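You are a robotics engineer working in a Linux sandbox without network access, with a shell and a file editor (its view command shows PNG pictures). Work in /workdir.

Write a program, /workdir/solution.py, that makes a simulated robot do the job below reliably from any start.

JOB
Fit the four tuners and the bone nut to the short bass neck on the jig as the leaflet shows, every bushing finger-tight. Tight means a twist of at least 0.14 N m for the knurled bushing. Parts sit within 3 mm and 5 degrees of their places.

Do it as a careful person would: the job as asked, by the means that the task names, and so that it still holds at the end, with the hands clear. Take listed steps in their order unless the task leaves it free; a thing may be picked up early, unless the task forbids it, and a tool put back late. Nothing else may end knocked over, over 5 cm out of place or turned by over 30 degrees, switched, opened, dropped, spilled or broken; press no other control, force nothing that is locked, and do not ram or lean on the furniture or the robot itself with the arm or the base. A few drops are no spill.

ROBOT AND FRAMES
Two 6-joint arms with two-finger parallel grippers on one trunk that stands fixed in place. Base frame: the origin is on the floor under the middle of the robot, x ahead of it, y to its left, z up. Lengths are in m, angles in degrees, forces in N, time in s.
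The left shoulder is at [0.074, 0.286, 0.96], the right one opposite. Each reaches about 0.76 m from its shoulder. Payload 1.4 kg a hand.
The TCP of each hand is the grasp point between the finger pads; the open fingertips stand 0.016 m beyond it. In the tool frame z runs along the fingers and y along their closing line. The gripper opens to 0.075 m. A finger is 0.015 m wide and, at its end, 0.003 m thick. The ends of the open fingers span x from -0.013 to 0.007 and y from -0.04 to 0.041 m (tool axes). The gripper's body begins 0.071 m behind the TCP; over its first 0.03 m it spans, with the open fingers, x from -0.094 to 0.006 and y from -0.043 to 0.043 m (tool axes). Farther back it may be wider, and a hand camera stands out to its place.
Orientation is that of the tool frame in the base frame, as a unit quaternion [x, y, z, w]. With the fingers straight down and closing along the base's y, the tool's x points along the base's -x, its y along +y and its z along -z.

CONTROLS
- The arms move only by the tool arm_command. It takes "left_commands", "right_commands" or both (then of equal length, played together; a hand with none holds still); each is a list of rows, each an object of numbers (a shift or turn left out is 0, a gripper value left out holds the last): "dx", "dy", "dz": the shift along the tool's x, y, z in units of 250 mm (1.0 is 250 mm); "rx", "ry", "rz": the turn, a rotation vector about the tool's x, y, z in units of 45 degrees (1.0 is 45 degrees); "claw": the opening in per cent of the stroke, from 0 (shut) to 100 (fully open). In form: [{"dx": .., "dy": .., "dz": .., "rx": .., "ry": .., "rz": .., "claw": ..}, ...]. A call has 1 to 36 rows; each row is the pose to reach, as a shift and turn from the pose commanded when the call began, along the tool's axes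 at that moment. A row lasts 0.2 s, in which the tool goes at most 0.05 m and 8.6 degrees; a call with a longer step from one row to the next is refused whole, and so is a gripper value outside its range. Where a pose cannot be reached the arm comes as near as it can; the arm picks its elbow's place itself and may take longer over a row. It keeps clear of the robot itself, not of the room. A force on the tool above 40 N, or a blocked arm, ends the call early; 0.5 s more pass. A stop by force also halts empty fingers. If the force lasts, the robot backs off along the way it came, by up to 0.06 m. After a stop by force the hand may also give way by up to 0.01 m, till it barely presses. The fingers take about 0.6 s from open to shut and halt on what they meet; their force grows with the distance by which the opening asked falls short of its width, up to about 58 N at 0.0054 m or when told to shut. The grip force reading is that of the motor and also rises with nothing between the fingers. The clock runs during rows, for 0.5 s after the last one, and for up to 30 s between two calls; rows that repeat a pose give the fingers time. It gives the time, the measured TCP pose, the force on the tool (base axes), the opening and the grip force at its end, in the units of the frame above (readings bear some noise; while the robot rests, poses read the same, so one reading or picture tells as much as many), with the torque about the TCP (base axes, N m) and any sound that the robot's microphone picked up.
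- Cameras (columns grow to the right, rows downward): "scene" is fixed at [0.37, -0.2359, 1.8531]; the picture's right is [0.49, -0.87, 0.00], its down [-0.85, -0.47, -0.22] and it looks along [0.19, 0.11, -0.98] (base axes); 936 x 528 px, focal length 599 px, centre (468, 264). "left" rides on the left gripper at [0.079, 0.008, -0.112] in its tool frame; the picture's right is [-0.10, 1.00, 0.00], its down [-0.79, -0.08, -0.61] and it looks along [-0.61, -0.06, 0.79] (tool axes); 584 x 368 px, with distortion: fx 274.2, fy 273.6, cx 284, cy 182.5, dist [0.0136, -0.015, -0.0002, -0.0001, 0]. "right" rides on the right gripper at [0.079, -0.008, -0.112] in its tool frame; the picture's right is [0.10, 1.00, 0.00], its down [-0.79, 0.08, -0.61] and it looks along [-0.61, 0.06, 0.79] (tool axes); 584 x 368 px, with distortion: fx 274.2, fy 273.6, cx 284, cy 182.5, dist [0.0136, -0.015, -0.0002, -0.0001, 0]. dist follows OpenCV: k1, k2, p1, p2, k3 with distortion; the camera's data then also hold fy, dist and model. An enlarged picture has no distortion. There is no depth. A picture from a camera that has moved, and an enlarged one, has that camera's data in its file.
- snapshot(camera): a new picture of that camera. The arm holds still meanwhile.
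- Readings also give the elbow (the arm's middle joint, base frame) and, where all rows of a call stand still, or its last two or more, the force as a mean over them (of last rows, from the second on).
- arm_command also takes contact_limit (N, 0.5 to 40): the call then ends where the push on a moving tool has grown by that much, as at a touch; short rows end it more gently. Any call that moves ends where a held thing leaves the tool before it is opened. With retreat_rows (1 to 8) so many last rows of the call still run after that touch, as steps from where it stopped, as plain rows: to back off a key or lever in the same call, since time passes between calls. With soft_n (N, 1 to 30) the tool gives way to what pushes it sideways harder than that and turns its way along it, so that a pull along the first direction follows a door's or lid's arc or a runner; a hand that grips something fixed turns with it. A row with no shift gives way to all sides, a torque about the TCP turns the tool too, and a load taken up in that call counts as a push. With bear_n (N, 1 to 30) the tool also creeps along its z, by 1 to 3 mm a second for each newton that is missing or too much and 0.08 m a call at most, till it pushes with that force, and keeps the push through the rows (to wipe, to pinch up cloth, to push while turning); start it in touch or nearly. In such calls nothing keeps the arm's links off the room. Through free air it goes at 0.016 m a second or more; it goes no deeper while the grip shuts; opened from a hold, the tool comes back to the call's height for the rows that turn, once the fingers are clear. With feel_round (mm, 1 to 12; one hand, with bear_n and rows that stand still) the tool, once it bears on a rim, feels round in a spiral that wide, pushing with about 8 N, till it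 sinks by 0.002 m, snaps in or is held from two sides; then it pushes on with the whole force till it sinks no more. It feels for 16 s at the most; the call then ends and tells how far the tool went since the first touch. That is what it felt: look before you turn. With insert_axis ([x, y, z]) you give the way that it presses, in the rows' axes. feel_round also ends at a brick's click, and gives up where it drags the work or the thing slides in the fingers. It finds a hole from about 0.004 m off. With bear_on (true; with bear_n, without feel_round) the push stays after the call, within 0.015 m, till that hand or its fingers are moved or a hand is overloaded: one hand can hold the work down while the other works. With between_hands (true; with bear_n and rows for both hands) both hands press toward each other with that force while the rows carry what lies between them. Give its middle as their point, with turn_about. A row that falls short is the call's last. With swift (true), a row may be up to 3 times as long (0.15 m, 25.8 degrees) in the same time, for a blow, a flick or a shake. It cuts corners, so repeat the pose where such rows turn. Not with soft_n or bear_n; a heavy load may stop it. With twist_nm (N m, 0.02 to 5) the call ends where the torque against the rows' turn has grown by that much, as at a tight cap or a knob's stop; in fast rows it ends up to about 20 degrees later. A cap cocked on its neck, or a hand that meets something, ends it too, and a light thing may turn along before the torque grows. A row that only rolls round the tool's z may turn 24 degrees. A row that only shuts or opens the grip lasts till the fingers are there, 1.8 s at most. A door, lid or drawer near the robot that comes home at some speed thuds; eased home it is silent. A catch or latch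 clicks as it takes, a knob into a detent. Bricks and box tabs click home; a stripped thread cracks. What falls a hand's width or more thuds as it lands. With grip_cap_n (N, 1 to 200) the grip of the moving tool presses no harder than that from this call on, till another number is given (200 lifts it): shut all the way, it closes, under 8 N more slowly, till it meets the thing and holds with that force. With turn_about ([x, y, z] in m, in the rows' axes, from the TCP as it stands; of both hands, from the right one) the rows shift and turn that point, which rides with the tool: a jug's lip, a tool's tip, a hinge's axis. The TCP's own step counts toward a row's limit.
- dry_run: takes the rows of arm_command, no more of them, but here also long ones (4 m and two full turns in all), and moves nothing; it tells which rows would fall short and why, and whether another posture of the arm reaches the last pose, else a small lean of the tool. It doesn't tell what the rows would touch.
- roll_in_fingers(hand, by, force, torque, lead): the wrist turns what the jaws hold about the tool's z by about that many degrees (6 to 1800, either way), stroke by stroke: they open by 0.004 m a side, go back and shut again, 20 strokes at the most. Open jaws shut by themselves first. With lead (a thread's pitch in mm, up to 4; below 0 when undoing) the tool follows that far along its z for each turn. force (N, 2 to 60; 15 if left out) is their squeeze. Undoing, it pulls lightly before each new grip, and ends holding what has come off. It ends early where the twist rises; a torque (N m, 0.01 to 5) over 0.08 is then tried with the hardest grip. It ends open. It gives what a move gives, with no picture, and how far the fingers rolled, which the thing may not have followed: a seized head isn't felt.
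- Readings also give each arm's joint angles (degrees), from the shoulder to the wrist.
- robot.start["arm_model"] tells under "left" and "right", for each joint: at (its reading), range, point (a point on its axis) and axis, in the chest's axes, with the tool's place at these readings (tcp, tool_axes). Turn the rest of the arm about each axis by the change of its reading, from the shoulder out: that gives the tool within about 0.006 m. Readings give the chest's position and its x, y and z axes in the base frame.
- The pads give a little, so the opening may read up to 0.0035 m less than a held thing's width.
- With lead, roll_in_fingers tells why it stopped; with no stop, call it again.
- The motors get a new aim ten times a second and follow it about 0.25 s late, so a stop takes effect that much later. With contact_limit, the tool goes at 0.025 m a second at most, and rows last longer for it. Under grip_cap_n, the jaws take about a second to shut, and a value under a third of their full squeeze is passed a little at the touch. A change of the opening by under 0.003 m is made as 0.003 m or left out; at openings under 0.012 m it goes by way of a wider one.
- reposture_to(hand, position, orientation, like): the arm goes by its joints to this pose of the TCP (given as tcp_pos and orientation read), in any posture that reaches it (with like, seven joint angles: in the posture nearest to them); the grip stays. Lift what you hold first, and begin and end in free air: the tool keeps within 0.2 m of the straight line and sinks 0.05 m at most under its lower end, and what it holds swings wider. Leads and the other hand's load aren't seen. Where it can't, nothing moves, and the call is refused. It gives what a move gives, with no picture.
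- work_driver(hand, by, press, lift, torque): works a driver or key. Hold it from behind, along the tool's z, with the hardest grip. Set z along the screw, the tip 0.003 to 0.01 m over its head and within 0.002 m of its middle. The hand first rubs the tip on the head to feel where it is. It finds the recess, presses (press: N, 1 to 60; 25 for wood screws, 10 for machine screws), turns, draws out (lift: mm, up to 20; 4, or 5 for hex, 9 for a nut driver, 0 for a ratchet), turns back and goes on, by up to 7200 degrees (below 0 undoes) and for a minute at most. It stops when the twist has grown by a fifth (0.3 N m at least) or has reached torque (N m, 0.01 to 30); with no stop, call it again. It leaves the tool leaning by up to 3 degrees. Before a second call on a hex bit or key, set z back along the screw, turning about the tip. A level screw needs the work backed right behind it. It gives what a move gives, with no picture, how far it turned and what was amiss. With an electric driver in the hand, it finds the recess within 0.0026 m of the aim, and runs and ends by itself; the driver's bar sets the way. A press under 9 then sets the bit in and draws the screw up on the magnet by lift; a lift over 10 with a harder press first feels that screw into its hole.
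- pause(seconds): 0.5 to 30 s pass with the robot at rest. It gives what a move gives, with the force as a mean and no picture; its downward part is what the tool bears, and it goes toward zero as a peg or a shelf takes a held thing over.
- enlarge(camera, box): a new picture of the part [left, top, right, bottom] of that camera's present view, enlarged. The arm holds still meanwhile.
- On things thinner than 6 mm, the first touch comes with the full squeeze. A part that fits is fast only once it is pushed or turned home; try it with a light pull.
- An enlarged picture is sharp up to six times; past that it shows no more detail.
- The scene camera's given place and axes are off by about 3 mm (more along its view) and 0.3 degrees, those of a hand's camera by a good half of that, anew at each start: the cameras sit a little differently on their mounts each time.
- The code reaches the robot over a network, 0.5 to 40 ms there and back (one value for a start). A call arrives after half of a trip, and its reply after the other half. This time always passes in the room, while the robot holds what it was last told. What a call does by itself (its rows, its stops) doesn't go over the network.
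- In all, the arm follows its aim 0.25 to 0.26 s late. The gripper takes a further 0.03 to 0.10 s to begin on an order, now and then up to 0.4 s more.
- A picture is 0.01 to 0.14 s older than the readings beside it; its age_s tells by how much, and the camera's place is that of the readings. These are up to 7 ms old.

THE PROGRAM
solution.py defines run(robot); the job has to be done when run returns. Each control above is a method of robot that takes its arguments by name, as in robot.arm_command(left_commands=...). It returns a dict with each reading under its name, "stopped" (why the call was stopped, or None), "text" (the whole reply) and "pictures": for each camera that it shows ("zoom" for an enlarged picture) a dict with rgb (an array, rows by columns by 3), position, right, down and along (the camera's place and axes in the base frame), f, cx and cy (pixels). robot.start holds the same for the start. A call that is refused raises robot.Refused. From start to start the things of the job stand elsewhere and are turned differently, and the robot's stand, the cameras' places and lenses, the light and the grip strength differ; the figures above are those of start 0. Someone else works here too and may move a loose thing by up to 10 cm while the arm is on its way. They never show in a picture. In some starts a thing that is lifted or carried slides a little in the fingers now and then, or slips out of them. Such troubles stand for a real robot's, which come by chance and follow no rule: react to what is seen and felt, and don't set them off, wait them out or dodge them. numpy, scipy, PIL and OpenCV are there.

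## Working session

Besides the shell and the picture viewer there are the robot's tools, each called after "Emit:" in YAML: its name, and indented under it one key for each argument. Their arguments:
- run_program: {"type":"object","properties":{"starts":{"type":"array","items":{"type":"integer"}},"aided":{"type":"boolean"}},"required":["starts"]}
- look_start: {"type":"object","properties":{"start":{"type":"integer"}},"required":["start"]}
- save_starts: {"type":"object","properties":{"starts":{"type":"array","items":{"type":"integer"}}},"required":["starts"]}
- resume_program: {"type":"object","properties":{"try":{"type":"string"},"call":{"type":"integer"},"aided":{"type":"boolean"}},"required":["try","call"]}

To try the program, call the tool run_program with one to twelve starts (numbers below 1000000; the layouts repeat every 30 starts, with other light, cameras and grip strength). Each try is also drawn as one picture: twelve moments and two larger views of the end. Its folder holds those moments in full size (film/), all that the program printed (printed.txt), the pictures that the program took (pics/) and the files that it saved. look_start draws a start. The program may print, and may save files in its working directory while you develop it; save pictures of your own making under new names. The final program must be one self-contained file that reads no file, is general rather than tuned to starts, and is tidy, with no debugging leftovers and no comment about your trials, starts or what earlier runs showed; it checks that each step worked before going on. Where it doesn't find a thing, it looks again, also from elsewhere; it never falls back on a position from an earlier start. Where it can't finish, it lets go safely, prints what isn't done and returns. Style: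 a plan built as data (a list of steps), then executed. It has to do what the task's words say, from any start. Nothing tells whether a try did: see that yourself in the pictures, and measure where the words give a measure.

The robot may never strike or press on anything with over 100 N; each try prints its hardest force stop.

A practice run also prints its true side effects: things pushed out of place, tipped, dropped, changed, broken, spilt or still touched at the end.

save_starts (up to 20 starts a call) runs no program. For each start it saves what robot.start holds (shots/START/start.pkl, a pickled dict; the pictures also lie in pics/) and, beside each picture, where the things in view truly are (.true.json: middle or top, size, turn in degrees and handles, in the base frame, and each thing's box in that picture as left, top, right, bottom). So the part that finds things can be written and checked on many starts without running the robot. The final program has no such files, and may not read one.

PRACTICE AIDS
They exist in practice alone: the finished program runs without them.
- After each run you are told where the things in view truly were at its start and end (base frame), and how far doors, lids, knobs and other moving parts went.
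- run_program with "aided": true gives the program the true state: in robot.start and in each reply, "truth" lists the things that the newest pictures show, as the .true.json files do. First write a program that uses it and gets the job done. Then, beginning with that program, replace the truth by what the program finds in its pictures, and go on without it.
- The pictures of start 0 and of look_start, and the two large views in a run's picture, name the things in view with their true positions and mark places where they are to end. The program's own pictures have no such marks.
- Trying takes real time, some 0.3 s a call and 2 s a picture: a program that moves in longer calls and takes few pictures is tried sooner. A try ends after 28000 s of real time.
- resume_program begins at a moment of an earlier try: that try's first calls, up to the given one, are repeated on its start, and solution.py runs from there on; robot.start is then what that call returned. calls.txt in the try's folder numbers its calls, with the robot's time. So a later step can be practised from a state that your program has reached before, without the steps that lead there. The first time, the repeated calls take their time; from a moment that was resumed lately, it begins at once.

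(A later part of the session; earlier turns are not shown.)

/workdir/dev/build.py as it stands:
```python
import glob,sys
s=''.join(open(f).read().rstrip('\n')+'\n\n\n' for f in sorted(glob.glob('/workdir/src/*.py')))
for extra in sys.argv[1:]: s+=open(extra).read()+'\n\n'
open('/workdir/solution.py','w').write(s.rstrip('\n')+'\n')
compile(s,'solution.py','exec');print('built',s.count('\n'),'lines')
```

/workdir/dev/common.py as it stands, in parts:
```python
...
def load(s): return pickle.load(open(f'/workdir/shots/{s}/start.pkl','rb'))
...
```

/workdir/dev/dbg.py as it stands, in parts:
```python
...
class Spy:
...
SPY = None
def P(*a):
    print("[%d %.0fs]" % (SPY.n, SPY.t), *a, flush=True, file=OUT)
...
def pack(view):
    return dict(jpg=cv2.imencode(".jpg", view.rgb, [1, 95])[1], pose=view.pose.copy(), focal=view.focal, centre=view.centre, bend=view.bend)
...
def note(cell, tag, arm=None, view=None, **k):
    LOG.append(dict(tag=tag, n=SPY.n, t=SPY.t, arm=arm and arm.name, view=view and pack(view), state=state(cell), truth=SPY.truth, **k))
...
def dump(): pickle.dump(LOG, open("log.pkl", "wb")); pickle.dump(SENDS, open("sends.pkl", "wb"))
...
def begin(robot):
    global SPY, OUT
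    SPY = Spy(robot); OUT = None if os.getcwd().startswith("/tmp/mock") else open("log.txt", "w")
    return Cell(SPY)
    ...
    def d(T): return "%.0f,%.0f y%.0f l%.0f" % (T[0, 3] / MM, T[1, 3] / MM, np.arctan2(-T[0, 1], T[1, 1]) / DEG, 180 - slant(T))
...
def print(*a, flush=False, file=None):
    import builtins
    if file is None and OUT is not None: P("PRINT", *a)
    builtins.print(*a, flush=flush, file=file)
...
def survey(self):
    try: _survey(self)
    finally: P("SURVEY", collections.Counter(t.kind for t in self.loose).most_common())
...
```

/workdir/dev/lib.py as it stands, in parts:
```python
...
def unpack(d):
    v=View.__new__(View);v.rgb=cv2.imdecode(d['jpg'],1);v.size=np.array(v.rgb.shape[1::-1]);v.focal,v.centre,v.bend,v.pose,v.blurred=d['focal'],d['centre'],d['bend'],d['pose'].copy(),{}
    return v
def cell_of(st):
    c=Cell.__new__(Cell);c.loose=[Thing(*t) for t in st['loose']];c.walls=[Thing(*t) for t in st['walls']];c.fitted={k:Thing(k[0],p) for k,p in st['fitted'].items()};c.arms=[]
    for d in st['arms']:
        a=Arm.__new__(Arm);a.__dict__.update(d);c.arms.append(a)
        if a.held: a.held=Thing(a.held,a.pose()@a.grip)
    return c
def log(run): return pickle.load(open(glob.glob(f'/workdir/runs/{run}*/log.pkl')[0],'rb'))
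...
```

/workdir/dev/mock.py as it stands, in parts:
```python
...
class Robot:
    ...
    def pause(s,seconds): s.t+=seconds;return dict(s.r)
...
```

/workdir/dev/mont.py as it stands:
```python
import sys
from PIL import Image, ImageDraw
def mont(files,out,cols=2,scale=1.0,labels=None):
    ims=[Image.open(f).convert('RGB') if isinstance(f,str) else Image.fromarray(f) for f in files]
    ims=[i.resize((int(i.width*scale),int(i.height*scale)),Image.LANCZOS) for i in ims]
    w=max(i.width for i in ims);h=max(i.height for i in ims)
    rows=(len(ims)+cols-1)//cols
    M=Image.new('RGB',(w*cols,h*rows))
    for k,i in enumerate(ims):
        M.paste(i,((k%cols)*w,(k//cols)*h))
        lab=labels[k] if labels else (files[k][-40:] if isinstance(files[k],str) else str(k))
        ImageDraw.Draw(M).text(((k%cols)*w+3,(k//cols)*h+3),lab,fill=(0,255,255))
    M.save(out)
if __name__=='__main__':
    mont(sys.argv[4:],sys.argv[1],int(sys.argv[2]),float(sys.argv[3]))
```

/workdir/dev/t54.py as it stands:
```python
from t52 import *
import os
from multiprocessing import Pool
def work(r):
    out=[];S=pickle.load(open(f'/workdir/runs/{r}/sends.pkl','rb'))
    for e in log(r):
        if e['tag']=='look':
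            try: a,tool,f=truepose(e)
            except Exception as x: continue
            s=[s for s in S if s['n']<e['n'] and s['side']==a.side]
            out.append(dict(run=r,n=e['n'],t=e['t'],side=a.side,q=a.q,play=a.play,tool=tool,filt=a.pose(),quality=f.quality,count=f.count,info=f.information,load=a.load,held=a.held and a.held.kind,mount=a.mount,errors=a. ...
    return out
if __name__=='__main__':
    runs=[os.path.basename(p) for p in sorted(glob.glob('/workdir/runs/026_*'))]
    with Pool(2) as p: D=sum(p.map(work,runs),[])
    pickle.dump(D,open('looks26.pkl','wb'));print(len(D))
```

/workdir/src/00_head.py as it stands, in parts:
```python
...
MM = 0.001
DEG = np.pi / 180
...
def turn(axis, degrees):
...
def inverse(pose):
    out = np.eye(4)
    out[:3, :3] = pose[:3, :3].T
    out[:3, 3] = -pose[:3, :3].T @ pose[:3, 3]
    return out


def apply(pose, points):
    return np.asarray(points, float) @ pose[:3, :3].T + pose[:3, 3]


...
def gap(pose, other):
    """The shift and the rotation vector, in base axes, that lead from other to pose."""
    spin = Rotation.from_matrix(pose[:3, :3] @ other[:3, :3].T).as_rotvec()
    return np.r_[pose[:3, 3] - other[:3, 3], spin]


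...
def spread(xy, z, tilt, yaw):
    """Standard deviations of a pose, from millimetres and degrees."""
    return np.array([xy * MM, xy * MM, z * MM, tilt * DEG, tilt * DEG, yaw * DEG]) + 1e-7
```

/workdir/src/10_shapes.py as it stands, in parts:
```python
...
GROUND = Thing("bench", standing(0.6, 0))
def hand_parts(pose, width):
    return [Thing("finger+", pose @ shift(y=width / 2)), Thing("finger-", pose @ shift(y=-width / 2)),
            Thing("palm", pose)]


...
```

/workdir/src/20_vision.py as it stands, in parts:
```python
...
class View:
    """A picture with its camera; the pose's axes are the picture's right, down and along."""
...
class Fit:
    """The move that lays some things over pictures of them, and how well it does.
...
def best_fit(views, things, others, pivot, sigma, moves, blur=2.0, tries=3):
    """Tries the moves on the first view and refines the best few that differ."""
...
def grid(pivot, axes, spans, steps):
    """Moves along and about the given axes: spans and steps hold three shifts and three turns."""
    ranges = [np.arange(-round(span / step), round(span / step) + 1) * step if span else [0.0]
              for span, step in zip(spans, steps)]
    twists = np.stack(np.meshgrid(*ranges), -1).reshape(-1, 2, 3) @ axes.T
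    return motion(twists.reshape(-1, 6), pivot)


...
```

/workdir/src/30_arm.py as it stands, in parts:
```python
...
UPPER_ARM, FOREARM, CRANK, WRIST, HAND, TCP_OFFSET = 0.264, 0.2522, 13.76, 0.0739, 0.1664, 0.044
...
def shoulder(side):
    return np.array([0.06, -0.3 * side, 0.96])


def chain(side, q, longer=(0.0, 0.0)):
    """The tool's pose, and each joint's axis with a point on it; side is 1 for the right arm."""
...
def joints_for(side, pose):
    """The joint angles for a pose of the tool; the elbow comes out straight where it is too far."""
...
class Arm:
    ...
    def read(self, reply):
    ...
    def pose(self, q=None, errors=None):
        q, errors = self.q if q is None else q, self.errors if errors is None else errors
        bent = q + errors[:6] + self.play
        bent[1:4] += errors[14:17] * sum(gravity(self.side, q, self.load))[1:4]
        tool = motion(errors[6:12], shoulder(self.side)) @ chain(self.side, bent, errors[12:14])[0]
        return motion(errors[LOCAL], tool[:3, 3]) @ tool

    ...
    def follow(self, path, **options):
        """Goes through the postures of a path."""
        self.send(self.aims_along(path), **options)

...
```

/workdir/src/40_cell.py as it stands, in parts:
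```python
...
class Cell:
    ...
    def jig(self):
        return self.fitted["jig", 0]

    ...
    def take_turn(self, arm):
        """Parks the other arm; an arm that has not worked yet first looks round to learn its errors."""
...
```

```bash
cd /workdir; cat > dev/e13.py <<'E'
def posture(arm, swing, bend, elev=14.0, pitch=152.0):
    lift = 90 - elev - np.arctan2(FOREARM * np.sin(bend * DEG), UPPER_ARM + FOREARM * np.cos(bend * DEG)) / DEG
    return np.array([swing, lift, bend + CRANK, pitch - lift - bend - CRANK, 90, 0])
def shot(cell, arm, tag, **k):
    pic = cell.robot.snapshot(camera=arm.name)["pictures"][arm.name]
    return dict(tag=tag, n=SPY.n, pic=pic, q=arm.q.copy(), play=arm.play.copy(), aim=arm.aim.copy(), **k)
def run(robot):
    cell = begin(robot); cell.survey(); arm = cell.arms[0]; cell.take_turn(arm)
    toward = apply(cell.jig.pose, (0, -0.12, 0)) - shoulder(-1); swing = -np.arctan2(toward[1], toward[0]) / DEG
    shots = []
    for bend in (90, 75, 60, 50, 42, 36, 31, 27, 23, 19, 15, 12, 9, 6, 12, 19, 27, 42, 60):
        arm.follow([posture(arm, swing, bend, 17)], pace=0.15)
        for _ in range(2): arm.read(cell.robot.pause(seconds=2.0)); shots.append(shot(cell, arm, "steady"))
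        P(bend, arm.q, arm.aim - arm.q)
    for bend in (22, 70):
        t0 = SPY.t; arm.follow([posture(arm, swing, bend, 17)], hold=0); P("fast", bend, SPY.t - t0, arm.q)
        for k in range(24):
            shots.append(shot(cell, arm, "burst%d" % bend)); time.sleep(0.1)
        arm.read(cell.robot.pause(seconds=2.0)); shots.append(shot(cell, arm, "steady"))
    for s in shots:
        v = View(s.pop("pic")); s["view"] = pack(v)
    note(cell, "sweep", shots=shots); dump()
E
python dev/build.py dev/dbg.py dev/e13.py
```

```text
built 1934 lines
```

Emit:
run_program:
  starts: [4,11]

```text
start 4: the program crashed; ended at 103 s after 74 calls; force stops 0; side effects: none; picture: runs/029_start4/film.png
truly, at the start (base frame, m): short bass neck middle [0.57, 0.182, 0.754], turned -89.0 degrees; bone nut middle [0.494, 0.219, 0.745], turned -71.0 degrees; bass tuner middle [0.534, 0.543, 0.766], turned -85.0 degrees; washer middle [0.442, 0.152, 0.756], turned -102.0 degrees; bass tuner middle [0.44, 0.391, 0.766], turned 84.0 degrees; washer middle [0.432, 0.105, 0.756], turned -102.0 degrees; bass tuner middle [0.43, 0.542, 0.766], turned -60.0 degrees; washer middle [0.423, 0.058, 0.756], turned -102.0 degrees; bass tuner middle [0.409, 0.256, 0.766], turned -168.0 degrees; washer middle [0.413, 0.011, 0.756], turned -102.0 degrees; knurled bushing middle [0.535, -0.224, 0.744], turned -17.0 degrees; knurled bushing middle [0.584, -0.182, 0.744], turned 131.0 degrees; knurled bushing middle [0.513, -0.355, 0.744], turned -90.0 degrees; knurled bushing middle [0.447, -0.145, 0.744], turned -5.0 degrees; washer rest middle [0.422, 0.054, 0.747], turned -102.0 degrees
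truly, at the end (base frame, m): short bass neck middle [0.57, 0.182, 0.754], turned -89.0 degrees; bone nut middle [0.494, 0.219, 0.745], turned -71.0 degrees; bass tuner middle [0.534, 0.543, 0.766], turned -85.0 degrees; washer middle [0.442, 0.152, 0.756], turned -102.0 degrees; bass tuner middle [0.44, 0.391, 0.766], turned 84.0 degrees; washer middle [0.432, 0.105, 0.756], turned -102.0 degrees; bass tuner middle [0.43, 0.542, 0.766], turned -60.0 degrees; washer middle [0.423, 0.058, 0.756], turned -102.0 degrees; bass tuner middle [0.409, 0.256, 0.766], turned -168.0 degrees; washer middle [0.413, 0.011, 0.756], turned -102.0 degrees; knurled bushing middle [0.535, -0.224, 0.744], turned -17.0 degrees; knurled bushing middle [0.584, -0.182, 0.744], turned 131.0 degrees; knurled bushing middle [0.513, -0.355, 0.744], turned -90.0 degrees; knurled bushing middle [0.447, -0.145, 0.744], turned -5.0 degrees; washer rest middle [0.422, 0.054, 0.747], turned -102.0 degrees; tuner leaflet middle [0.917, 0.062, 0.873], turned -93.0 degrees
Traceback (most recent call last):
  File "solution.py", line 1922, in run
    arm.follow([posture(arm, swing, bend, 17)], pace=0.15)
    ~~~~~~~~~~^^^^^^^^^^^^^^^^^^^^^^^^^^^^^^^^^^^^^^^^^^^^
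  File "solution.py", line 795, in follow
    self.send(self.aims_along(path), **options)
    ~~~~~~~~~^^^^^^^^^^^^^^^^^^^^^^^^^^^^^^^^^^
  File "solution.py", line 1778, in send
    try: _send(self, aims, width, hold, pace, **k)
         ~~~~~^^^^^^^^^^^^^^^^^^^^^^^^^^^^^^^^^^^^
  File "solution.py", line 768, in send
    raise Halt(f"the {self.name} arm was stopped: {reply['stopped']}")
<run_path>.Halt: the left arm was stopped: stopped in row 3 (left hand): the arm was blocked; the commanded pose is now the measured one

start 11: the program ran to its end; ended at 166 s after 167 calls; force stops 0; side effects: none; picture: runs/029_start11/film.png
truly, at the start (base frame, m): short bass neck middle [0.594, 0.093, 0.755], turned -87.0 degrees; bone nut middle [0.427, 0.047, 0.745], turned 143.0 degrees; bass tuner middle [0.48, 0.396, 0.766], turned 155.0 degrees; washer middle [0.482, 0.038, 0.756], turned -89.0 degrees; bass tuner middle [0.47, 0.291, 0.766], turned -105.0 degrees; washer middle [0.483, -0.01, 0.756], turned -89.0 degrees; bass tuner middle [0.441, 0.213, 0.766], turned -45.0 degrees; washer middle [0.483, -0.058, 0.756], turned -89.0 degrees; bass tuner middle [0.468, 0.117, 0.766], turned 134.0 degrees; washer middle [0.484, -0.106, 0.756], turned -89.0 degrees; knurled bushing middle [0.542, -0.281, 0.744], turned 121.0 degrees; knurled bushing middle [0.579, -0.401, 0.744], turned 74.0 degrees; knurled bushing middle [0.491, -0.285, 0.744], turned -57.0 degrees; knurled bushing middle [0.437, -0.274, 0.744], turned -129.0 degrees; washer rest middle [0.483, -0.062, 0.747], turned -89.0 degrees; valve middle [0.568, -0.545, 0.793], turned -90.0 degrees
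truly, at the end (base frame, m): short bass neck middle [0.594, 0.093, 0.755], turned -87.0 degrees; bone nut middle [0.427, 0.047, 0.745], turned 143.0 degrees; washer middle [0.482, 0.038, 0.756], turned -89.0 degrees; bass tuner middle [0.47, 0.291, 0.766], turned -105.0 degrees; washer middle [0.483, -0.01, 0.756], turned -89.0 degrees; bass tuner middle [0.441, 0.213, 0.766], turned -45.0 degrees; washer middle [0.483, -0.058, 0.756], turned -89.0 degrees; bass tuner middle [0.468, 0.117, 0.766], turned 134.0 degrees; washer middle [0.484, -0.106, 0.756], turned -89.0 degrees; knurled bushing middle [0.542, -0.281, 0.744], turned 121.0 degrees; knurled bushing middle [0.579, -0.401, 0.744], turned 74.0 degrees; knurled bushing middle [0.491, -0.285, 0.744], turned -57.0 degrees; knurled bushing middle [0.437, -0.274, 0.744], turned -129.0 degrees; washer rest middle [0.483, -0.062, 0.747], turned -89.0 degrees; tuner leaflet middle [0.895, 0.166, 0.873], turned -88.0 degrees
```

```bash
cd /workdir; cut -c1-330 runs/029_start4/log.txt; cut -c1-160 runs/029_start11/log.txt
```

```text
[12 4s] SURVEY [('washer', 4), ('tuner', 4), ('bushing', 4), ('neck', 1), ('rest', 1), ('nut', 1)]
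[14 17s] look l [ 5.6 -5.6  3.8  2.3  5.4  0.2] q 0.73 n 1118 cpu 0.8
[16 20s] look l [ 0.6  2.5 -3.1 -0.   0.7  0.2] q 0.80 n 940 cpu 0.2
[18 24s] look l [ 0.5 -0.1  0.   0.1  0.1  0.2] q 0.83 n 956 cpu 0.3
[23 36s] 90 [  0.5  29.1 104.4  18.7  89.9   0. ] [ 0.3  1.2 -0.7  0.9  0.7  0.5]
[28 43s] 75 [ 0.4 36.1 89.1 26.8 89.9  0. ] [ 0.1  1.5 -1.2  0.6  0.1 -0. ]
[33 51s] 60 [ 0.6 43.4 74.  34.5 89.9  0.1] [ 0.2  1.5 -1.   0.7  0.1 -0.1]
[38 57s] 50 [ 0.5 47.8 64.9 39.1 89.9  0. ] [ 0.   2.  -2.   1.2  0.1 -0. ]
[43 64s] 42 [ 0.5 51.6 57.  43.2 89.9 -0. ] [ 0.1  2.1 -2.1  1.2  0.1  0. ]
[48 70s] 36 [ 0.5 54.7 50.7 46.4 89.9  0.1] [ 0.1  2.  -1.8  1.1  0.1 -0.1]
[53 76s] 31 [ 0.5 57.6 45.3 49.1 89.9  0.1] [ 0.1  1.5 -1.4  1.   0.1 -0.1]
[58 83s] 27 [ 0.5 58.9 42.2 50.7 89.9  0.1] [ 0.1  2.2 -2.3  1.4  0.1 -0.1]
[63 89s] 23 [ 0.5 60.6 38.7 52.4 89.9  0.1] [ 0.1  2.4 -2.8  1.8  0.1 -0.1]
[68 95s] 19 [ 0.5 62.9 34.9 54.5 89.9  0.1] [ 0.   2.1 -3.   1.7  0.1 -0.1]
[73 102s] 15 [ 0.5 64.7 34.2 56.4 89.9  0.1] [ 0.   2.3 -6.3  1.9  0.1 -0.1]
[74 103s]   ! stopped in row 3 (left hand): the arm was blocked; the commanded pose is now the measured one []
[74 103s]   HALT time_s: 103.3 | left_tcp_pos: [0.5995, 0.295, 0.8102] | left_orientation: [0.004, 0.991, -0.001, 0.136] | left_ft_force: [5.1, -0.3, 0.3] | left_mean force: [-27.74, 0.09, -5.97] | left_moment: [0.0, 0.06, 0.02] | left_grip_width: 0.0749 | left_grip_force: 0.1
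[12 3s] SURVEY [('washer', 4), ('tuner', 4), ('bushing', 4), ('neck', 1), ('rest', 1), ('nut', 1)]
[14 16s] look l [-9.2 -4.8  8.5 -1.7 -2.4  1.6] q 0.71 n 773 cpu 0.8
[16 20s] look l [-1.4 -0.7 -1.  -0.1 -0.3  0.2] q 0.81 n 910 cpu 0.3
[18 23s] look l [-0.   2.3 -0.5  0.5 -0.1  0.1] q 0.80 n 1167 cpu 0.4
[23 34s] 90 [  9.4  29.3 104.   18.8  90.1   0.1] [ 0.3 -1.3  0.4 -0.6  0.5  0.4]
[28 42s] 75 [ 9.5 36.5 88.6 27.  90.  -0. ] [ 0.3  1.1 -0.6  0.4 -0.   0. ]
[33 49s] 60 [ 9.5 43.6 73.9 34.5 90.  -0. ] [ 0.1  1.3 -0.9  0.7 -0.   0. ]
[38 56s] 50 [ 9.5 48.6 63.6 39.7 90.   0. ] [ 0.   1.2 -0.7  0.6  0.  -0. ]
[43 62s] 42 [ 9.5 52.4 55.8 43.7 90.  -0. ] [ 0.1  1.3 -0.9  0.8 -0.   0. ]
[48 69s] 36 [ 9.5 55.2 50.  46.6 90.  -0. ] [ 0.1  1.4 -1.   0.9 -0.   0. ]
[53 75s] 31 [ 9.5 57.5 45.3 49.1 90.   0. ] [ 0.1  1.6 -1.3  1.   0.  -0. ]
[58 81s] 27 [ 9.5 59.2 42.  50.7 90.   0. ] [ 0.   1.9 -2.1  1.4  0.  -0. ]
[63 88s] 23 [ 9.5 61.5 37.  53.3 90.   0. ] [ 0.   1.5 -1.1  0.8  0.  -0. ]
[68 94s] 19 [ 9.5 62.8 34.3 54.7 90.   0. ] [ 0.1  2.2 -2.4  1.5  0.  -0. ]
[73 100s] 15 [ 9.5 64.9 29.3 56.8 90.   0. ] [ 0.   2.1 -1.4  1.5  0.  -0. ]
[78 106s] 12 [ 9.5 66.1 27.1 58.1 90.   0. ] [ 0.   2.3 -2.2  1.7  0.  -0. ]
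[83 112s] 9 [ 9.5 67.3 25.  59.2 90.  -0. ] [ 0.1  2.6 -3.   2.1 -0.   0. ]
[88 119s] 6 [ 9.5 69.2 21.5 61.  90.  -0. ] [ 0.1  2.2 -1.8  1.9 -0.   0. ]
[93 126s] 12 [ 9.5 66.3 28.1 58.3 90.   0. ] [ 0.1 -1.  -1.7  0.1  0.  -0. ]
[98 132s] 19 [ 9.5 63.2 34.4 55.4 90.   0. ] [ 0.1 -1.3 -1.1 -0.6  0.  -0. ]
[103 138s] 27 [ 9.5 59.7 40.9 51.4 90.   0. ] [ 0.  -1.7  0.5 -0.7  0.  -0. ]
[108 145s] 42 [ 9.5 52.5 56.1 43.5 90.  -0. ] [ 0.1 -1.7  0.3 -0.5 -0.   0. ]
[113 152s] 60 [ 9.6 43.6 74.2 34.3 90.  -0. ] [-0.  -1.4  0.2 -0.5 -0.   0. ]
[114 153s] fast 22 1.0999999999999943 [ 9.5 62.5 35.2 52.5 90.   0. ]
[141 160s] fast 70 1.3000000000000114 [ 9.5 39.4 84.6 31.2 90.   0. ]
```

```bash
cd /workdir; sed -i 's/for bend in (90, 75, 60, 50, 42, 36, 31, 27, 23, 19, 15, 12, 9, 6, 12, 19, 27, 42, 60):/for bend in (90, 75, 60, 50, 42, 36, 31, 27, 23, 20, 27, 42, 60):/; s/for bend in (22, 70):/for bend in (28, 70):/' dev/e13.py; python dev/build.py dev/dbg.py dev/e13.py; cd dev; python -c "
import pickle
s=pickle.load(open('/workdir/shots/4/start.pkl','rb'))
for j in s['arm_model']['left'].get('joints',[]) if isinstance(s['arm_model']['left'],dict) else []: print(j)
"; cat > t58.py <<'E'
from lib import *
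np.set_printoptions(precision=1,linewidth=220,formatter={'float':lambda x:'%6.1f'%x})
def six(g): return np.r_[g[:3] / MM, g[3:] / DEG]
r=sys.argv[1]
e=[e for e in log(r) if e['tag']=='sweep'][0];c=cell_of(e['state']);a=c.arms[0];out=[]
prev=None
for s in e['shots']:
    v=unpack(s['view']);given=v.pose.copy();a.q=s['q'];a.play=s['play']
    if prev is None: m0=inverse(chain(-1,a.q)[0])@given
    v.pose=a.pose()@a.mount;eye,axes=v.pose[:3,3],v.pose[:3,:3]
    hand=hand_parts(a.pose(),a.width)+[GROUND]
    best=None
    for pivot,sp in ((eye,(0,0,0,3*DEG,2*DEG,0)),(chain(-1,a.q)[2][2],(0,0,0.02,12*DEG,0,0))):
        moves=grid(pivot,axes,sp,np.array([5*MM,5*MM,7*MM,.25*DEG,.6*DEG,1.5*DEG]))
        f=best_fit([v],c.things,hand,eye,spread(25,25,5,5),moves,2.5,4)
        if best is None or f.quality>best.quality: best=f
        if best.quality>0.7: break
    f=Fit([v],c.things,hand,eye,spread(25,25,5,5),(6,3,1.5),best.move)
    tool=inverse(f.move)@v.pose@inverse(a.mount);T=given@inverse(m0)
    R=turn('z',a.q[0])[:3,:3];g=gap(tool,T);prev=1
    out.append(dict(tag=s['tag'],n=s['n'],q=s['q'],read=T,tool=tool,play=s['play'],quality=f.quality))
    print(s['tag'],s['n'],'q2 %.1f'%joints_for(-1,T)[2],'q %.2f'%f.quality,'pos',R@g[:3]/MM,'rot',R@g[3:]/DEG)
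pickle.dump(out,open(f'sweep_{r}.pkl','wb'))
E
python t58.py 029_start11
```

```text
built 1934 lines
steady 21 q2 104.0 q 0.79 pos [ -11.0   -4.7    6.2] rot [  -1.5   -2.3    1.3]
steady 23 q2 104.0 q 0.79 pos [ -11.0   -4.8    6.1] rot [  -1.5   -2.3    1.3]
steady 26 q2 88.6 q 0.80 pos [ -11.2   -4.6    6.3] rot [  -1.4   -2.4    1.5]
steady 28 q2 88.6 q 0.80 pos [ -11.2   -4.6    6.5] rot [  -1.4   -2.4    1.5]
steady 31 q2 74.0 q 0.82 pos [ -11.1   -4.7    5.7] rot [  -1.4   -2.5    1.4]
steady 33 q2 73.9 q 0.82 pos [ -11.2   -4.8    5.7] rot [  -1.4   -2.5    1.4]
steady 36 q2 63.6 q 0.81 pos [ -11.5   -4.3    6.0] rot [  -1.4   -2.4    1.4]
steady 38 q2 63.6 q 0.82 pos [ -11.4   -4.3    6.0] rot [  -1.4   -2.4    1.4]
steady 41 q2 56.0 q 0.80 pos [ -11.4   -4.8    5.9] rot [  -1.4   -2.4    1.3]
steady 43 q2 55.9 q 0.80 pos [ -11.3   -4.8    6.0] rot [  -1.4   -2.4    1.3]
steady 46 q2 50.0 q 0.78 pos [ -11.7   -4.4    5.7] rot [  -1.5   -2.3    1.3]
steady 48 q2 49.9 q 0.77 pos [ -11.7   -4.4    5.7] rot [  -1.5   -2.3    1.3]
steady 51 q2 45.6 q 0.76 pos [ -11.4   -4.1    5.8] rot [  -1.5   -2.3    1.3]
steady 53 q2 45.5 q 0.76 pos [ -11.4   -3.9    5.9] rot [  -1.5   -2.2    1.3]
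steady 56 q2 42.1 q 0.76 pos [ -11.8   -4.1    5.4] rot [  -1.5   -2.3    1.3]
steady 58 q2 42.0 q 0.75 pos [ -11.8   -3.9    5.6] rot [  -1.6   -2.2    1.2]
steady 61 q2 37.2 q 0.75 pos [ -12.1   -3.3    6.7] rot [  -1.8   -1.8    1.0]
steady 63 q2 37.1 q 0.75 pos [ -12.2   -3.8    5.9] rot [  -1.6   -2.1    1.1]
steady 66 q2 34.5 q 0.73 pos [ -12.3   -3.8    6.1] rot [  -1.8   -1.9    1.1]
steady 68 q2 34.5 q 0.74 pos [ -12.3   -3.9    6.0] rot [  -1.7   -1.9    1.1]
steady 71 q2 29.3 q 0.73 pos [ -12.7   -3.6    6.1] rot [  -1.8   -1.9    1.1]
steady 73 q2 29.3 q 0.72 pos [ -12.7   -3.6    6.5] rot [  -1.8   -1.7    1.1]
steady 76 q2 27.7 q 0.73 pos [ -13.3   -2.6    7.4] rot [  -2.2   -1.2    0.8]
steady 78 q2 27.7 q 0.73 pos [ -13.3   -2.4    7.7] rot [  -2.2   -1.2    0.8]
steady 81 q2 25.0 q 0.73 pos [ -14.3   -3.1    7.4] rot [  -2.2   -1.2    0.8]
steady 83 q2 25.0 q 0.73 pos [ -14.3   -3.3    6.7] rot [  -2.1   -1.4    0.9]
steady 86 q2 21.7 q 0.73 pos [ -14.6   -3.0    7.1] rot [  -2.2   -1.2    0.8]
steady 88 q2 21.7 q 0.73 pos [ -14.7   -3.5    6.1] rot [  -2.0   -1.5    0.9]
steady 91 q2 28.3 q 0.75 pos [ -14.2   -3.4    5.5] rot [  -2.0   -1.3    0.9]
steady 93 q2 28.3 q 0.75 pos [ -14.1   -3.6    5.3] rot [  -1.9   -1.4    0.9]
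steady 96 q2 34.4 q 0.75 pos [ -13.1   -4.6    4.3] rot [  -1.5   -2.0    1.2]
steady 98 q2 34.4 q 0.76 pos [ -13.0   -4.3    4.7] rot [  -1.6   -1.9    1.1]
steady 101 q2 40.8 q 0.76 pos [ -11.4   -4.5    4.5] rot [  -1.5   -2.1    1.2]
steady 103 q2 40.9 q 0.76 pos [ -11.4   -4.5    4.5] rot [  -1.5   -2.1    1.2]
steady 106 q2 56.0 q 0.80 pos [ -11.3   -5.4    4.6] rot [  -1.4   -2.2    1.3]
steady 108 q2 56.1 q 0.81 pos [ -11.4   -5.4    4.7] rot [  -1.4   -2.2    1.3]
steady 111 q2 74.2 q 0.82 pos [ -11.1   -5.0    4.9] rot [  -1.4   -2.3    1.4]
steady 113 q2 74.2 q 0.82 pos [ -11.1   -5.1    4.9] rot [  -1.4   -2.3    1.4]
burst22 115 q2 35.1 q 0.61 pos [  -2.8   -7.4   29.0] rot [  -1.0   -4.6    1.9]
burst22 116 q2 34.4 q 0.67 pos [  -3.0   -4.9   19.6] rot [  -1.5   -4.9    1.2]
burst22 117 q2 33.6 q 0.70 pos [  -5.5   -4.8   15.7] rot [  -1.5   -4.2    1.2]
burst22 118 q2 33.0 q 0.75 pos [  -7.9   -5.1   12.1] rot [  -1.5   -3.6    1.2]
burst22 119 q2 33.0 q 0.73 pos [  -9.9   -5.0    8.1] rot [  -1.5   -2.8    1.2]
burst22 120 q2 33.7 q 0.74 pos [ -11.1   -5.1    5.8] rot [  -1.4   -2.5    1.2]
burst22 121 q2 33.6 q 0.73 pos [ -11.5   -5.1    5.2] rot [  -1.5   -2.3    1.2]
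burst22 122 q2 33.6 q 0.74 pos [ -11.6   -5.2    5.3] rot [  -1.5   -2.3    1.2]
burst22 123 q2 33.6 q 0.74 pos [ -11.5   -5.0    5.3] rot [  -1.5   -2.3    1.2]
burst22 124 q2 33.6 q 0.74 pos [ -11.6   -5.2    5.2] rot [  -1.5   -2.4    1.2]
burst22 125 q2 33.6 q 0.73 pos [ -11.6   -5.1    5.2] rot [  -1.5   -2.3    1.2]
burst22 126 q2 33.6 q 0.74 pos [ -11.6   -5.2    5.2] rot [  -1.5   -2.4    1.2]
burst22 127 q2 33.6 q 0.74 pos [ -11.7   -5.1    5.2] rot [  -1.5   -2.4    1.2]
burst22 128 q2 33.6 q 0.74 pos [ -11.6   -5.2    5.3] rot [  -1.5   -2.3    1.2]
burst22 129 q2 33.6 q 0.74 pos [ -11.6   -5.1    5.3] rot [  -1.5   -2.3    1.2]
burst22 130 q2 33.6 q 0.73 pos [ -11.6   -5.1    5.2] rot [  -1.5   -2.4    1.2]
burst22 131 q2 33.5 q 0.73 pos [ -11.7   -5.1    5.2] rot [  -1.5   -2.4    1.2]
burst22 132 q2 33.5 q 0.73 pos [ -11.7   -5.2    5.2] rot [  -1.4   -2.4    1.2]
burst22 133 q2 33.6 q 0.74 pos [ -11.5   -5.1    5.2] rot [  -1.5   -2.3    1.2]
burst22 134 q2 33.6 q 0.74 pos [ -11.5   -5.1    5.1] rot [  -1.5   -2.3    1.2]
burst22 135 q2 33.7 q 0.74 pos [ -11.5   -5.0    5.2] rot [  -1.5   -2.3    1.2]
burst22 136 q2 33.6 q 0.74 pos [ -11.6   -5.2    5.3] rot [  -1.4   -2.3    1.3]
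burst22 137 q2 33.6 q 0.74 pos [ -11.5   -4.9    5.2] rot [  -1.5   -2.3    1.2]
burst22 138 q2 33.6 q 0.73 pos [ -11.5   -5.0    5.2] rot [  -1.5   -2.3    1.2]
steady 140 q2 33.6 q 0.73 pos [ -11.2   -3.0    7.4] rot [  -2.1   -1.4    0.8]
burst70 142 q2 84.8 q 0.77 pos [ -21.8   -5.7   -3.9] rot [  -1.3   -0.2    1.4]
burst70 143 q2 85.5 q 0.79 pos [ -16.3   -5.6    0.8] rot [  -1.3   -1.2    1.4]
burst70 144 q2 86.2 q 0.80 pos [ -11.4   -5.6    5.2] rot [  -1.3   -2.2    1.4]
burst70 145 q2 86.1 q 0.80 pos [ -11.2   -5.6    5.2] rot [  -1.3   -2.3    1.4]
burst70 146 q2 86.1 q 0.80 pos [ -11.2   -5.7    5.2] rot [  -1.3   -2.3    1.4]
burst70 147 q2 86.1 q 0.80 pos [ -11.3   -5.5    5.2] rot [  -1.3   -2.3    1.4]
burst70 148 q2 86.1 q 0.80 pos [ -11.2   -5.5    5.3] rot [  -1.3   -2.3    1.4]
burst70 149 q2 86.1 q 0.81 pos [ -11.2   -5.6    5.4] rot [  -1.3   -2.2    1.4]
burst70 150 q2 86.1 q 0.80 pos [ -11.2   -5.6    5.3] rot [  -1.3   -2.2    1.4]
burst70 151 q2 86.1 q 0.80 pos [ -11.2   -5.6    5.3] rot [  -1.3   -2.2    1.4]
burst70 152 q2 86.1 q 0.80 pos [ -11.1   -5.5    5.4] rot [  -1.3   -2.2    1.4]
burst70 153 q2 86.1 q 0.80 pos [ -11.2   -5.6    5.3] rot [  -1.3   -2.3    1.4]
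burst70 154 q2 86.1 q 0.80 pos [ -11.2   -5.6    5.3] rot [  -1.3   -2.3    1.4]
burst70 155 q2 86.1 q 0.80 pos [ -11.2   -5.6    5.3] rot [  -1.3   -2.3    1.4]
burst70 156 q2 86.1 q 0.80 pos [ -11.2   -5.6    5.3] rot [  -1.3   -2.3    1.4]
burst70 157 q2 86.1 q 0.80 pos [ -11.1   -5.7    5.3] rot [  -1.3   -2.2    1.4]
burst70 158 q2 86.1 q 0.80 pos [ -11.2   -5.7    5.2] rot [  -1.3   -2.3    1.4]
burst70 159 q2 86.0 q 0.80 pos [ -11.3   -5.7    5.3] rot [  -1.3   -2.3    1.4]
burst70 160 q2 86.0 q 0.79 pos [ -11.3   -5.6    5.3] rot [  -1.3   -2.3    1.4]
burst70 161 q2 86.0 q 0.79 pos [ -11.3   -5.6    5.2] rot [  -1.3   -2.3    1.4]
burst70 162 q2 86.0 q 0.80 pos [ -11.3   -5.6    5.1] rot [  -1.3   -2.3    1.4]
burst70 163 q2 86.0 q 0.81 pos [ -11.3   -5.6    5.2] rot [  -1.3   -2.3    1.4]
burst70 164 q2 86.0 q 0.80 pos [ -11.3   -5.5    5.2] rot [  -1.3   -2.3    1.4]
burst70 165 q2 86.0 q 0.80 pos [ -11.2   -5.6    5.3] rot [  -1.3   -2.3    1.4]
steady 167 q2 85.9 q 0.79 pos [ -11.4   -5.7    5.2] rot [  -1.3   -2.2    1.4]
```

Emit:
run_program:
  starts: [4,5]

```text
start 4: the program ran to its end; ended at 131 s after 137 calls; force stops 0; side effects: none; picture: runs/030_start4/film.png
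truly, at the start (base frame, m): short bass neck middle [0.57, 0.182, 0.754], turned -89.0 degrees; bone nut middle [0.494, 0.219, 0.745], turned -71.0 degrees; bass tuner middle [0.534, 0.543, 0.766], turned -85.0 degrees; washer middle [0.442, 0.152, 0.756], turned -102.0 degrees; bass tuner middle [0.44, 0.391, 0.766], turned 84.0 degrees; washer middle [0.432, 0.105, 0.756], turned -102.0 degrees; bass tuner middle [0.43, 0.542, 0.766], turned -60.0 degrees; washer middle [0.423, 0.058, 0.756], turned -102.0 degrees; bass tuner middle [0.409, 0.256, 0.766], turned -168.0 degrees; washer middle [0.413, 0.011, 0.756], turned -102.0 degrees; knurled bushing middle [0.535, -0.224, 0.744], turned -17.0 degrees; knurled bushing middle [0.584, -0.182, 0.744], turned 131.0 degrees; knurled bushing middle [0.513, -0.355, 0.744], turned -90.0 degrees; knurled bushing middle [0.447, -0.145, 0.744], turned -5.0 degrees; washer rest middle [0.422, 0.054, 0.747], turned -102.0 degrees
truly, at the end (base frame, m): short bass neck middle [0.57, 0.182, 0.754], turned -89.0 degrees; bone nut middle [0.494, 0.219, 0.745], turned -71.0 degrees; bass tuner middle [0.534, 0.543, 0.766], turned -85.0 degrees; washer middle [0.442, 0.152, 0.756], turned -102.0 degrees; bass tuner middle [0.44, 0.391, 0.766], turned 84.0 degrees; washer middle [0.432, 0.105, 0.756], turned -102.0 degrees; bass tuner middle [0.43, 0.542, 0.766], turned -60.0 degrees; washer middle [0.423, 0.058, 0.756], turned -102.0 degrees; bass tuner middle [0.409, 0.256, 0.766], turned -168.0 degrees; washer middle [0.413, 0.011, 0.756], turned -102.0 degrees; knurled bushing middle [0.535, -0.224, 0.744], turned -17.0 degrees; knurled bushing middle [0.584, -0.182, 0.744], turned 131.0 degrees; knurled bushing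 middle [0.513, -0.355, 0.744], turned -90.0 degrees; knurled bushing middle [0.447, -0.145, 0.744], turned -5.0 degrees; washer rest middle [0.422, 0.054, 0.747], turned -102.0 degrees; tuner leaflet middle [0.917, 0.062, 0.873], turned -93.0 degrees

start 5: the program ran to its end; ended at 125 s after 137 calls; force stops 0; side effects: none; picture: runs/030_start5/film.png
truly, at the start (base frame, m): short bass neck middle [0.526, 0.149, 0.755], turned -92.0 degrees; bone nut middle [0.425, -0.296, 0.745], turned -32.0 degrees; bass tuner middle [0.504, 0.544, 0.766], turned -15.0 degrees; washer middle [0.442, 0.158, 0.756], turned -94.0 degrees; bass tuner middle [0.413, 0.381, 0.766], turned -129.0 degrees; washer middle [0.439, 0.11, 0.756], turned -94.0 degrees; bass tuner middle [0.407, 0.29, 0.766], turned 167.0 degrees; washer middle [0.436, 0.062, 0.756], turned -94.0 degrees; bass tuner middle [0.372, 0.168, 0.766], turned 177.0 degrees; washer middle [0.433, 0.014, 0.756], turned -94.0 degrees; knurled bushing middle [0.392, -0.178, 0.744], turned -109.0 degrees; knurled bushing middle [0.424, -0.11, 0.744], turned -160.0 degrees; knurled bushing middle [0.548, -0.281, 0.744], turned -33.0 degrees; knurled bushing middle [0.66, -0.245, 0.744], turned -131.0 degrees; valve middle [0.518, -0.445, 0.793], turned -90.0 degrees; washer rest middle [0.436, 0.058, 0.747], turned -94.0 degrees
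truly, at the end (base frame, m): short bass neck middle [0.526, 0.149, 0.755], turned -92.0 degrees; bone nut middle [0.425, -0.296, 0.745], turned -32.0 degrees; bass tuner middle [0.504, 0.544, 0.766], turned -15.0 degrees; washer middle [0.442, 0.158, 0.756], turned -94.0 degrees; washer middle [0.439, 0.11, 0.756], turned -94.0 degrees; bass tuner middle [0.407, 0.29, 0.766], turned 167.0 degrees; washer middle [0.436, 0.062, 0.756], turned -94.0 degrees; bass tuner middle [0.372, 0.168, 0.766], turned 177.0 degrees; washer middle [0.433, 0.014, 0.756], turned -94.0 degrees; knurled bushing middle [0.392, -0.178, 0.744], turned -109.0 degrees; knurled bushing middle [0.424, -0.11, 0.744], turned -160.0 degrees; knurled bushing middle [0.548, -0.281, 0.744], turned -33.0 degrees; knurled bushing middle [0.66, -0.245, 0.744], turned -131.0 degrees; washer rest middle [0.436, 0.058, 0.747], turned -94.0 degrees; tuner leaflet middle [0.904, 0.096, 0.873], turned -93.0 degrees
```

```bash
cd /workdir/dev; (python t58.py 030_start4 > /tmp/s4.txt &  python t58.py 030_start5 > /tmp/s5.txt; wait); for f in /tmp/s4.txt /tmp/s5.txt; do grep steady $f | awk 'NR%2==0'; grep burst28 $f | head -14; grep burst70 $f | head -10; echo; done; grep fast ../runs/030*/log.txt; python -c "
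import pickle
s=pickle.load(open('/workdir/shots/4/start.pkl','rb'))
print(str(s['arm_model']['left'])[:1500])"; grep snapshot ../runs/030_start4/calls.txt | sed -n 31,36p
```

```text
steady 23 q2 104.3 q 0.78 pos [   5.6   -1.2  -10.2] rot [   1.8    6.8    1.3]
steady 28 q2 89.3 q 0.79 pos [   6.1   -2.1  -11.6] rot [   2.0    6.7    1.4]
steady 33 q2 74.4 q 0.78 pos [   4.4   -2.8  -11.8] rot [   2.0    6.6    1.3]
steady 38 q2 65.3 q 0.77 pos [   3.6   -3.6  -12.1] rot [   2.0    6.6    1.3]
steady 43 q2 56.8 q 0.72 pos [   2.6   -3.9  -12.1] rot [   2.0    6.7    1.3]
steady 48 q2 50.1 q 0.70 pos [   0.7   -4.1  -13.0] rot [   2.1    6.7    1.4]
steady 53 q2 45.1 q 0.69 pos [  -1.3   -3.8  -13.3] rot [   2.1    6.7    1.3]
steady 58 q2 42.2 q 0.69 pos [  -3.0   -3.9  -13.9] rot [   2.0    6.7    1.3]
steady 63 q2 39.0 q 0.68 pos [  -5.6   -4.3  -14.7] rot [   2.1    6.7    1.3]
steady 68 q2 35.9 q 0.70 pos [  -8.8   -3.5  -15.6] rot [   2.1    6.7    1.4]
steady 73 q2 40.6 q 0.68 pos [  -4.5   -3.9  -16.6] rot [   2.0    6.9    1.3]
steady 78 q2 56.2 q 0.74 pos [   1.4   -3.9  -15.0] rot [   2.0    6.8    1.2]
steady 83 q2 74.1 q 0.79 pos [   3.8   -3.2  -14.3] rot [   2.0    6.8    1.3]
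steady 137 q2 84.2 q 0.78 pos [   5.1   -2.4  -13.8] rot [   1.9    6.9    1.3]
burst28 85 q2 42.6 q 0.69 pos [ -10.7   -4.4  -30.9] rot [   2.0    8.8    1.3]
burst28 86 q2 43.1 q 0.72 pos [ -13.5   -4.2  -33.4] rot [   2.1    9.8    1.3]
burst28 87 q2 43.0 q 0.74 pos [ -17.1   -4.0  -37.3] rot [   2.0   10.7    1.1]
burst28 88 q2 42.6 q 0.75 pos [ -19.9   -4.1  -41.4] rot [   2.1   11.6    1.1]
burst28 89 q2 42.5 q 0.75 pos [ -20.0   -4.0  -38.7] rot [   2.1   11.5    1.1]
burst28 90 q2 42.5 q 0.76 pos [ -18.3   -3.8  -35.9] rot [   2.1   11.0    1.1]
burst28 91 q2 42.3 q 0.76 pos [ -15.6   -3.9  -31.7] rot [   2.1   10.1    1.1]
burst28 92 q2 42.3 q 0.75 pos [ -12.7   -3.9  -27.8] rot [   2.1    9.4    1.1]
burst28 93 q2 42.3 q 0.72 pos [ -10.0   -4.0  -24.2] rot [   2.1    8.7    1.2]
burst28 94 q2 42.3 q 0.72 pos [  -7.2   -4.2  -20.6] rot [   2.1    7.9    1.3]
burst28 95 q2 42.3 q 0.71 pos [  -4.8   -4.2  -16.8] rot [   2.1    7.2    1.3]
burst28 96 q2 42.1 q 0.69 pos [  -3.7   -4.4  -14.5] rot [   2.1    6.8    1.3]
burst28 97 q2 42.0 q 0.69 pos [  -3.1   -4.4  -13.8] rot [   2.1    6.6    1.3]
burst28 98 q2 42.0 q 0.69 pos [  -3.1   -4.4  -13.8] rot [   2.1    6.6    1.3]
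burst70 112 q2 83.4 q 0.37 pos [  39.7   -0.9   11.3] rot [   0.0    5.8    0.1]
burst70 113 q2 83.6 q 0.42 pos [  43.5   -1.1   14.5] rot [   0.1    4.8    0.2]
burst70 114 q2 83.7 q 0.24 pos [   7.2   -8.4  -13.7] rot [   4.2   13.6    3.7]
burst70 115 q2 83.6 q 0.23 pos [   9.3   -0.9  -20.2] rot [   3.9   13.5    3.6]
burst70 116 q2 83.6 q 0.24 pos [   4.2   -9.3  -21.5] rot [   4.8   13.7    4.9]
burst70 117 q2 83.7 q 0.69 pos [  33.0   -2.6    7.6] rot [   1.3    5.5    0.9]
burst70 118 q2 83.7 q 0.68 pos [  26.9   -3.1    5.5] rot [   1.8    5.4    1.2]
burst70 119 q2 83.6 q 0.79 pos [  19.7   -3.1    1.2] rot [   1.9    3.9    1.3]
burst70 120 q2 83.7 q 0.66 pos [  15.5   -3.1   -2.9] rot [   1.9    4.2    1.4]
burst70 121 q2 83.7 q 0.77 pos [  12.2   -3.0   -6.9] rot [   1.9    5.4    1.4]

steady 23 q2 103.8 q 0.81 pos [  -1.6   -0.5    8.0] rot [  -1.5   -4.1    1.4]
steady 28 q2 89.0 q 0.81 pos [  -1.9   -0.7    7.9] rot [  -1.4   -4.2    1.6]
steady 33 q2 73.9 q 0.77 pos [  -3.3   -1.3    9.4] rot [  -1.5   -3.6    1.6]
steady 38 q2 63.8 q 0.78 pos [  -3.3   -1.5    8.4] rot [  -1.3   -3.9    1.6]
steady 43 q2 55.9 q 0.76 pos [  -3.5   -2.1    7.2] rot [  -1.1   -4.1    1.7]
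steady 48 q2 49.1 q 0.73 pos [  -4.6   -2.3    7.1] rot [  -1.2   -4.2    1.7]
steady 53 q2 44.1 q 0.71 pos [  -5.3   -2.1    6.5] rot [  -1.2   -4.3    1.6]
steady 58 q2 39.9 q 0.68 pos [  -6.5   -2.6    6.4] rot [  -1.2   -4.2    1.6]
steady 63 q2 35.9 q 0.67 pos [  -6.9   -2.7    5.9] rot [  -1.1   -4.3    1.7]
steady 68 q2 34.0 q 0.67 pos [  -8.2   -2.5    5.3] rot [  -1.1   -4.3    1.6]
steady 73 q2 40.9 q 0.72 pos [  -5.9   -2.5    5.1] rot [  -1.1   -3.9    1.7]
steady 78 q2 55.5 q 0.77 pos [  -3.2   -2.3    7.0] rot [  -1.2   -3.9    1.7]
steady 83 q2 73.9 q 0.76 pos [  -2.3   -2.6    8.6] rot [  -1.4   -3.5    1.5]
steady 137 q2 85.7 q 0.81 pos [  -2.3   -2.4    7.1] rot [  -1.4   -3.9    1.4]
burst28 85 q2 42.6 q 0.70 pos [   3.4   -0.9   18.8] rot [  -1.4   -6.1    1.4]
burst28 86 q2 41.6 q 0.21 pos [ -35.4   -3.4  -28.4] rot [  -0.5    0.2    3.5]
burst28 87 q2 41.0 q 0.69 pos [   6.9   -1.9   24.6] rot [  -1.2   -7.1    1.6]
burst28 88 q2 40.6 q 0.71 pos [   4.2   -1.5   21.9] rot [  -1.3   -6.4    1.5]
burst28 89 q2 40.7 q 0.71 pos [   3.6   -1.6   20.8] rot [  -1.3   -6.4    1.5]
burst28 90 q2 40.9 q 0.71 pos [   1.5   -2.1   16.3] rot [  -1.1   -5.9    1.6]
burst28 91 q2 40.8 q 0.70 pos [  -2.2   -2.0   10.4] rot [  -1.1   -5.1    1.7]
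burst28 92 q2 41.2 q 0.67 pos [  -2.5   -1.9    8.8] rot [  -1.0   -5.1    1.8]
burst28 93 q2 41.2 q 0.67 pos [  -4.0   -2.1    6.7] rot [  -1.0   -4.5    1.8]
burst28 94 q2 41.2 q 0.67 pos [  -4.7   -1.9    6.4] rot [  -1.1   -4.3    1.7]
burst28 95 q2 41.2 q 0.68 pos [  -4.6   -1.6    6.2] rot [  -1.2   -4.4    1.7]
burst28 96 q2 41.2 q 0.68 pos [  -4.6   -1.8    6.1] rot [  -1.1   -4.4    1.7]
burst28 97 q2 41.1 q 0.68 pos [  -4.5   -1.8    5.9] rot [  -1.1   -4.4    1.8]
burst28 98 q2 41.1 q 0.67 pos [  -4.6   -2.0    6.2] rot [  -1.1   -4.4    1.8]
burst70 112 q2 84.8 q 0.80 pos [ -21.6   -2.1   -8.4] rot [  -1.4   -0.1    1.3]
burst70 113 q2 85.4 q 0.79 pos [ -22.4   -2.2   -8.7] rot [  -1.4   -0.2    1.4]
burst70 114 q2 86.1 q 0.80 pos [ -16.7   -2.2   -5.1] rot [  -1.4   -1.3    1.4]
burst70 115 q2 86.3 q 0.79 pos [ -13.4   -2.4   -3.1] rot [  -1.4   -2.0    1.4]
burst70 116 q2 86.3 q 0.80 pos [ -11.0   -2.3   -1.0] rot [  -1.4   -2.5    1.4]
burst70 117 q2 86.2 q 0.81 pos [  -7.8   -2.2    2.0] rot [  -1.4   -3.0    1.5]
burst70 118 q2 85.8 q 0.82 pos [  -5.7   -2.0    4.4] rot [  -1.5   -3.3    1.4]
burst70 119 q2 85.8 q 0.82 pos [  -3.2   -2.1    6.7] rot [  -1.4   -3.8    1.4]
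burst70 120 q2 85.7 q 0.82 pos [  -2.5   -2.2    7.3] rot [  -1.4   -3.9    1.4]
burst70 121 q2 85.7 q 0.82 pos [  -2.5   -2.3    7.2] rot [  -1.4   -4.0    1.5]

../runs/030_start4/log.txt:[84 118s] fast 28 0.9000000000000057 [ 0.5 58.5 42.6 46.6 90.1  0. ]
../runs/030_start4/log.txt:[111 125s] fast 70 1.2000000000000028 [ 0.5 39.1 83.3 32.5 90.1 -0.1]
../runs/030_start5/log.txt:[84 113s] fast 28 0.9000000000000057 [ 0.7 58.6 42.6 47.6 90.  -0.1]
../runs/030_start5/log.txt:[111 120s] fast 70 1.0999999999999943 [ 0.6 38.9 84.8 31.  90.   0. ]
{'at': [11.39, 17.59, 0.0, 88.34, 73.79, 90.37, 10.88], 'range': [[-148.0, 173.0], [-88.0, 118.0], [0.0, 0.0], [2.0, 175.0], [-88.0, 88.0], [2.0, 178.0], [-118.0, 118.0]], 'point': [[0.06, 0.3, -0.0409], [0.0796, 0.296, 0.0], [0.0796, 0.296, 0.0], [0.1578, 0.2803, 0.2517], [0.4049, 0.2305, 0.2421], [0.444, 0.2227, 0.1683], [0.4055, 0.2306, 0.1328]], 'axis': [[0.0, 0.0, -1.0], [0.1975, 0.9803, 0.0], [0.0, 0.0, 0.0], [0.1975, 0.9803, 0.0], [0.1975, 0.9803, 0.0], [0.9803, -0.1975, 0.0049], [-0.0061, -0.0054, 1.0]], 'slides': [False, False, False, False, False, False, False], 'tcp': [0.3623, 0.2317, 0.0015], 'tool_axes': [[-0.9999, 0.0089, -0.006], [0.0088, 0.9999, 0.0055], [0.0061, 0.0054, -1.0]]}
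85 117.8 s snapshot
86 117.9 s snapshot
87 118.0 s snapshot
88 118.2 s snapshot
89 118.3 s snapshot
90 118.5 s snapshot
```

```bash
cd /workdir/dev; ls ../shots | tr '\n' ' '; cat > t59.py <<'E'
from t52 import *
import os
from multiprocessing import Pool
from t54 import work
if __name__=='__main__':
    runs=[os.path.basename(p) for p in sorted(glob.glob('/workdir/runs/024_*'))]
    import t54
    def thin(r):
        L=[e for e in t52log(r)];out=[];last={}
        for e in L:
            if e['tag']=='look':
                q=[d['q'] for d,n in zip(e['state']['arms'],('left','right')) if n==e['arm']][0]
                if any(np.abs(q-p).max()<2.5 for p in last.setdefault(e['arm'],[])): continue
                last[e['arm']].append(q)
            out.append(e)
        return out
    t52log=log; t54.log=thin
    with Pool(2) as p: D=sum(p.map(work,runs),[])
    pickle.dump(D,open('looks24.pkl','wb'));print(len(D))
E
time OMP_NUM_THREADS=1 OPENBLAS_NUM_THREADS=1 python t59.py
```

```text
0 1 10 11 12 13 14 15 16 17 18 19 2 3 4 5 6 7 8 9 380
real	1m42.035s
user	2m40.633s
sys	0m3.860s
```

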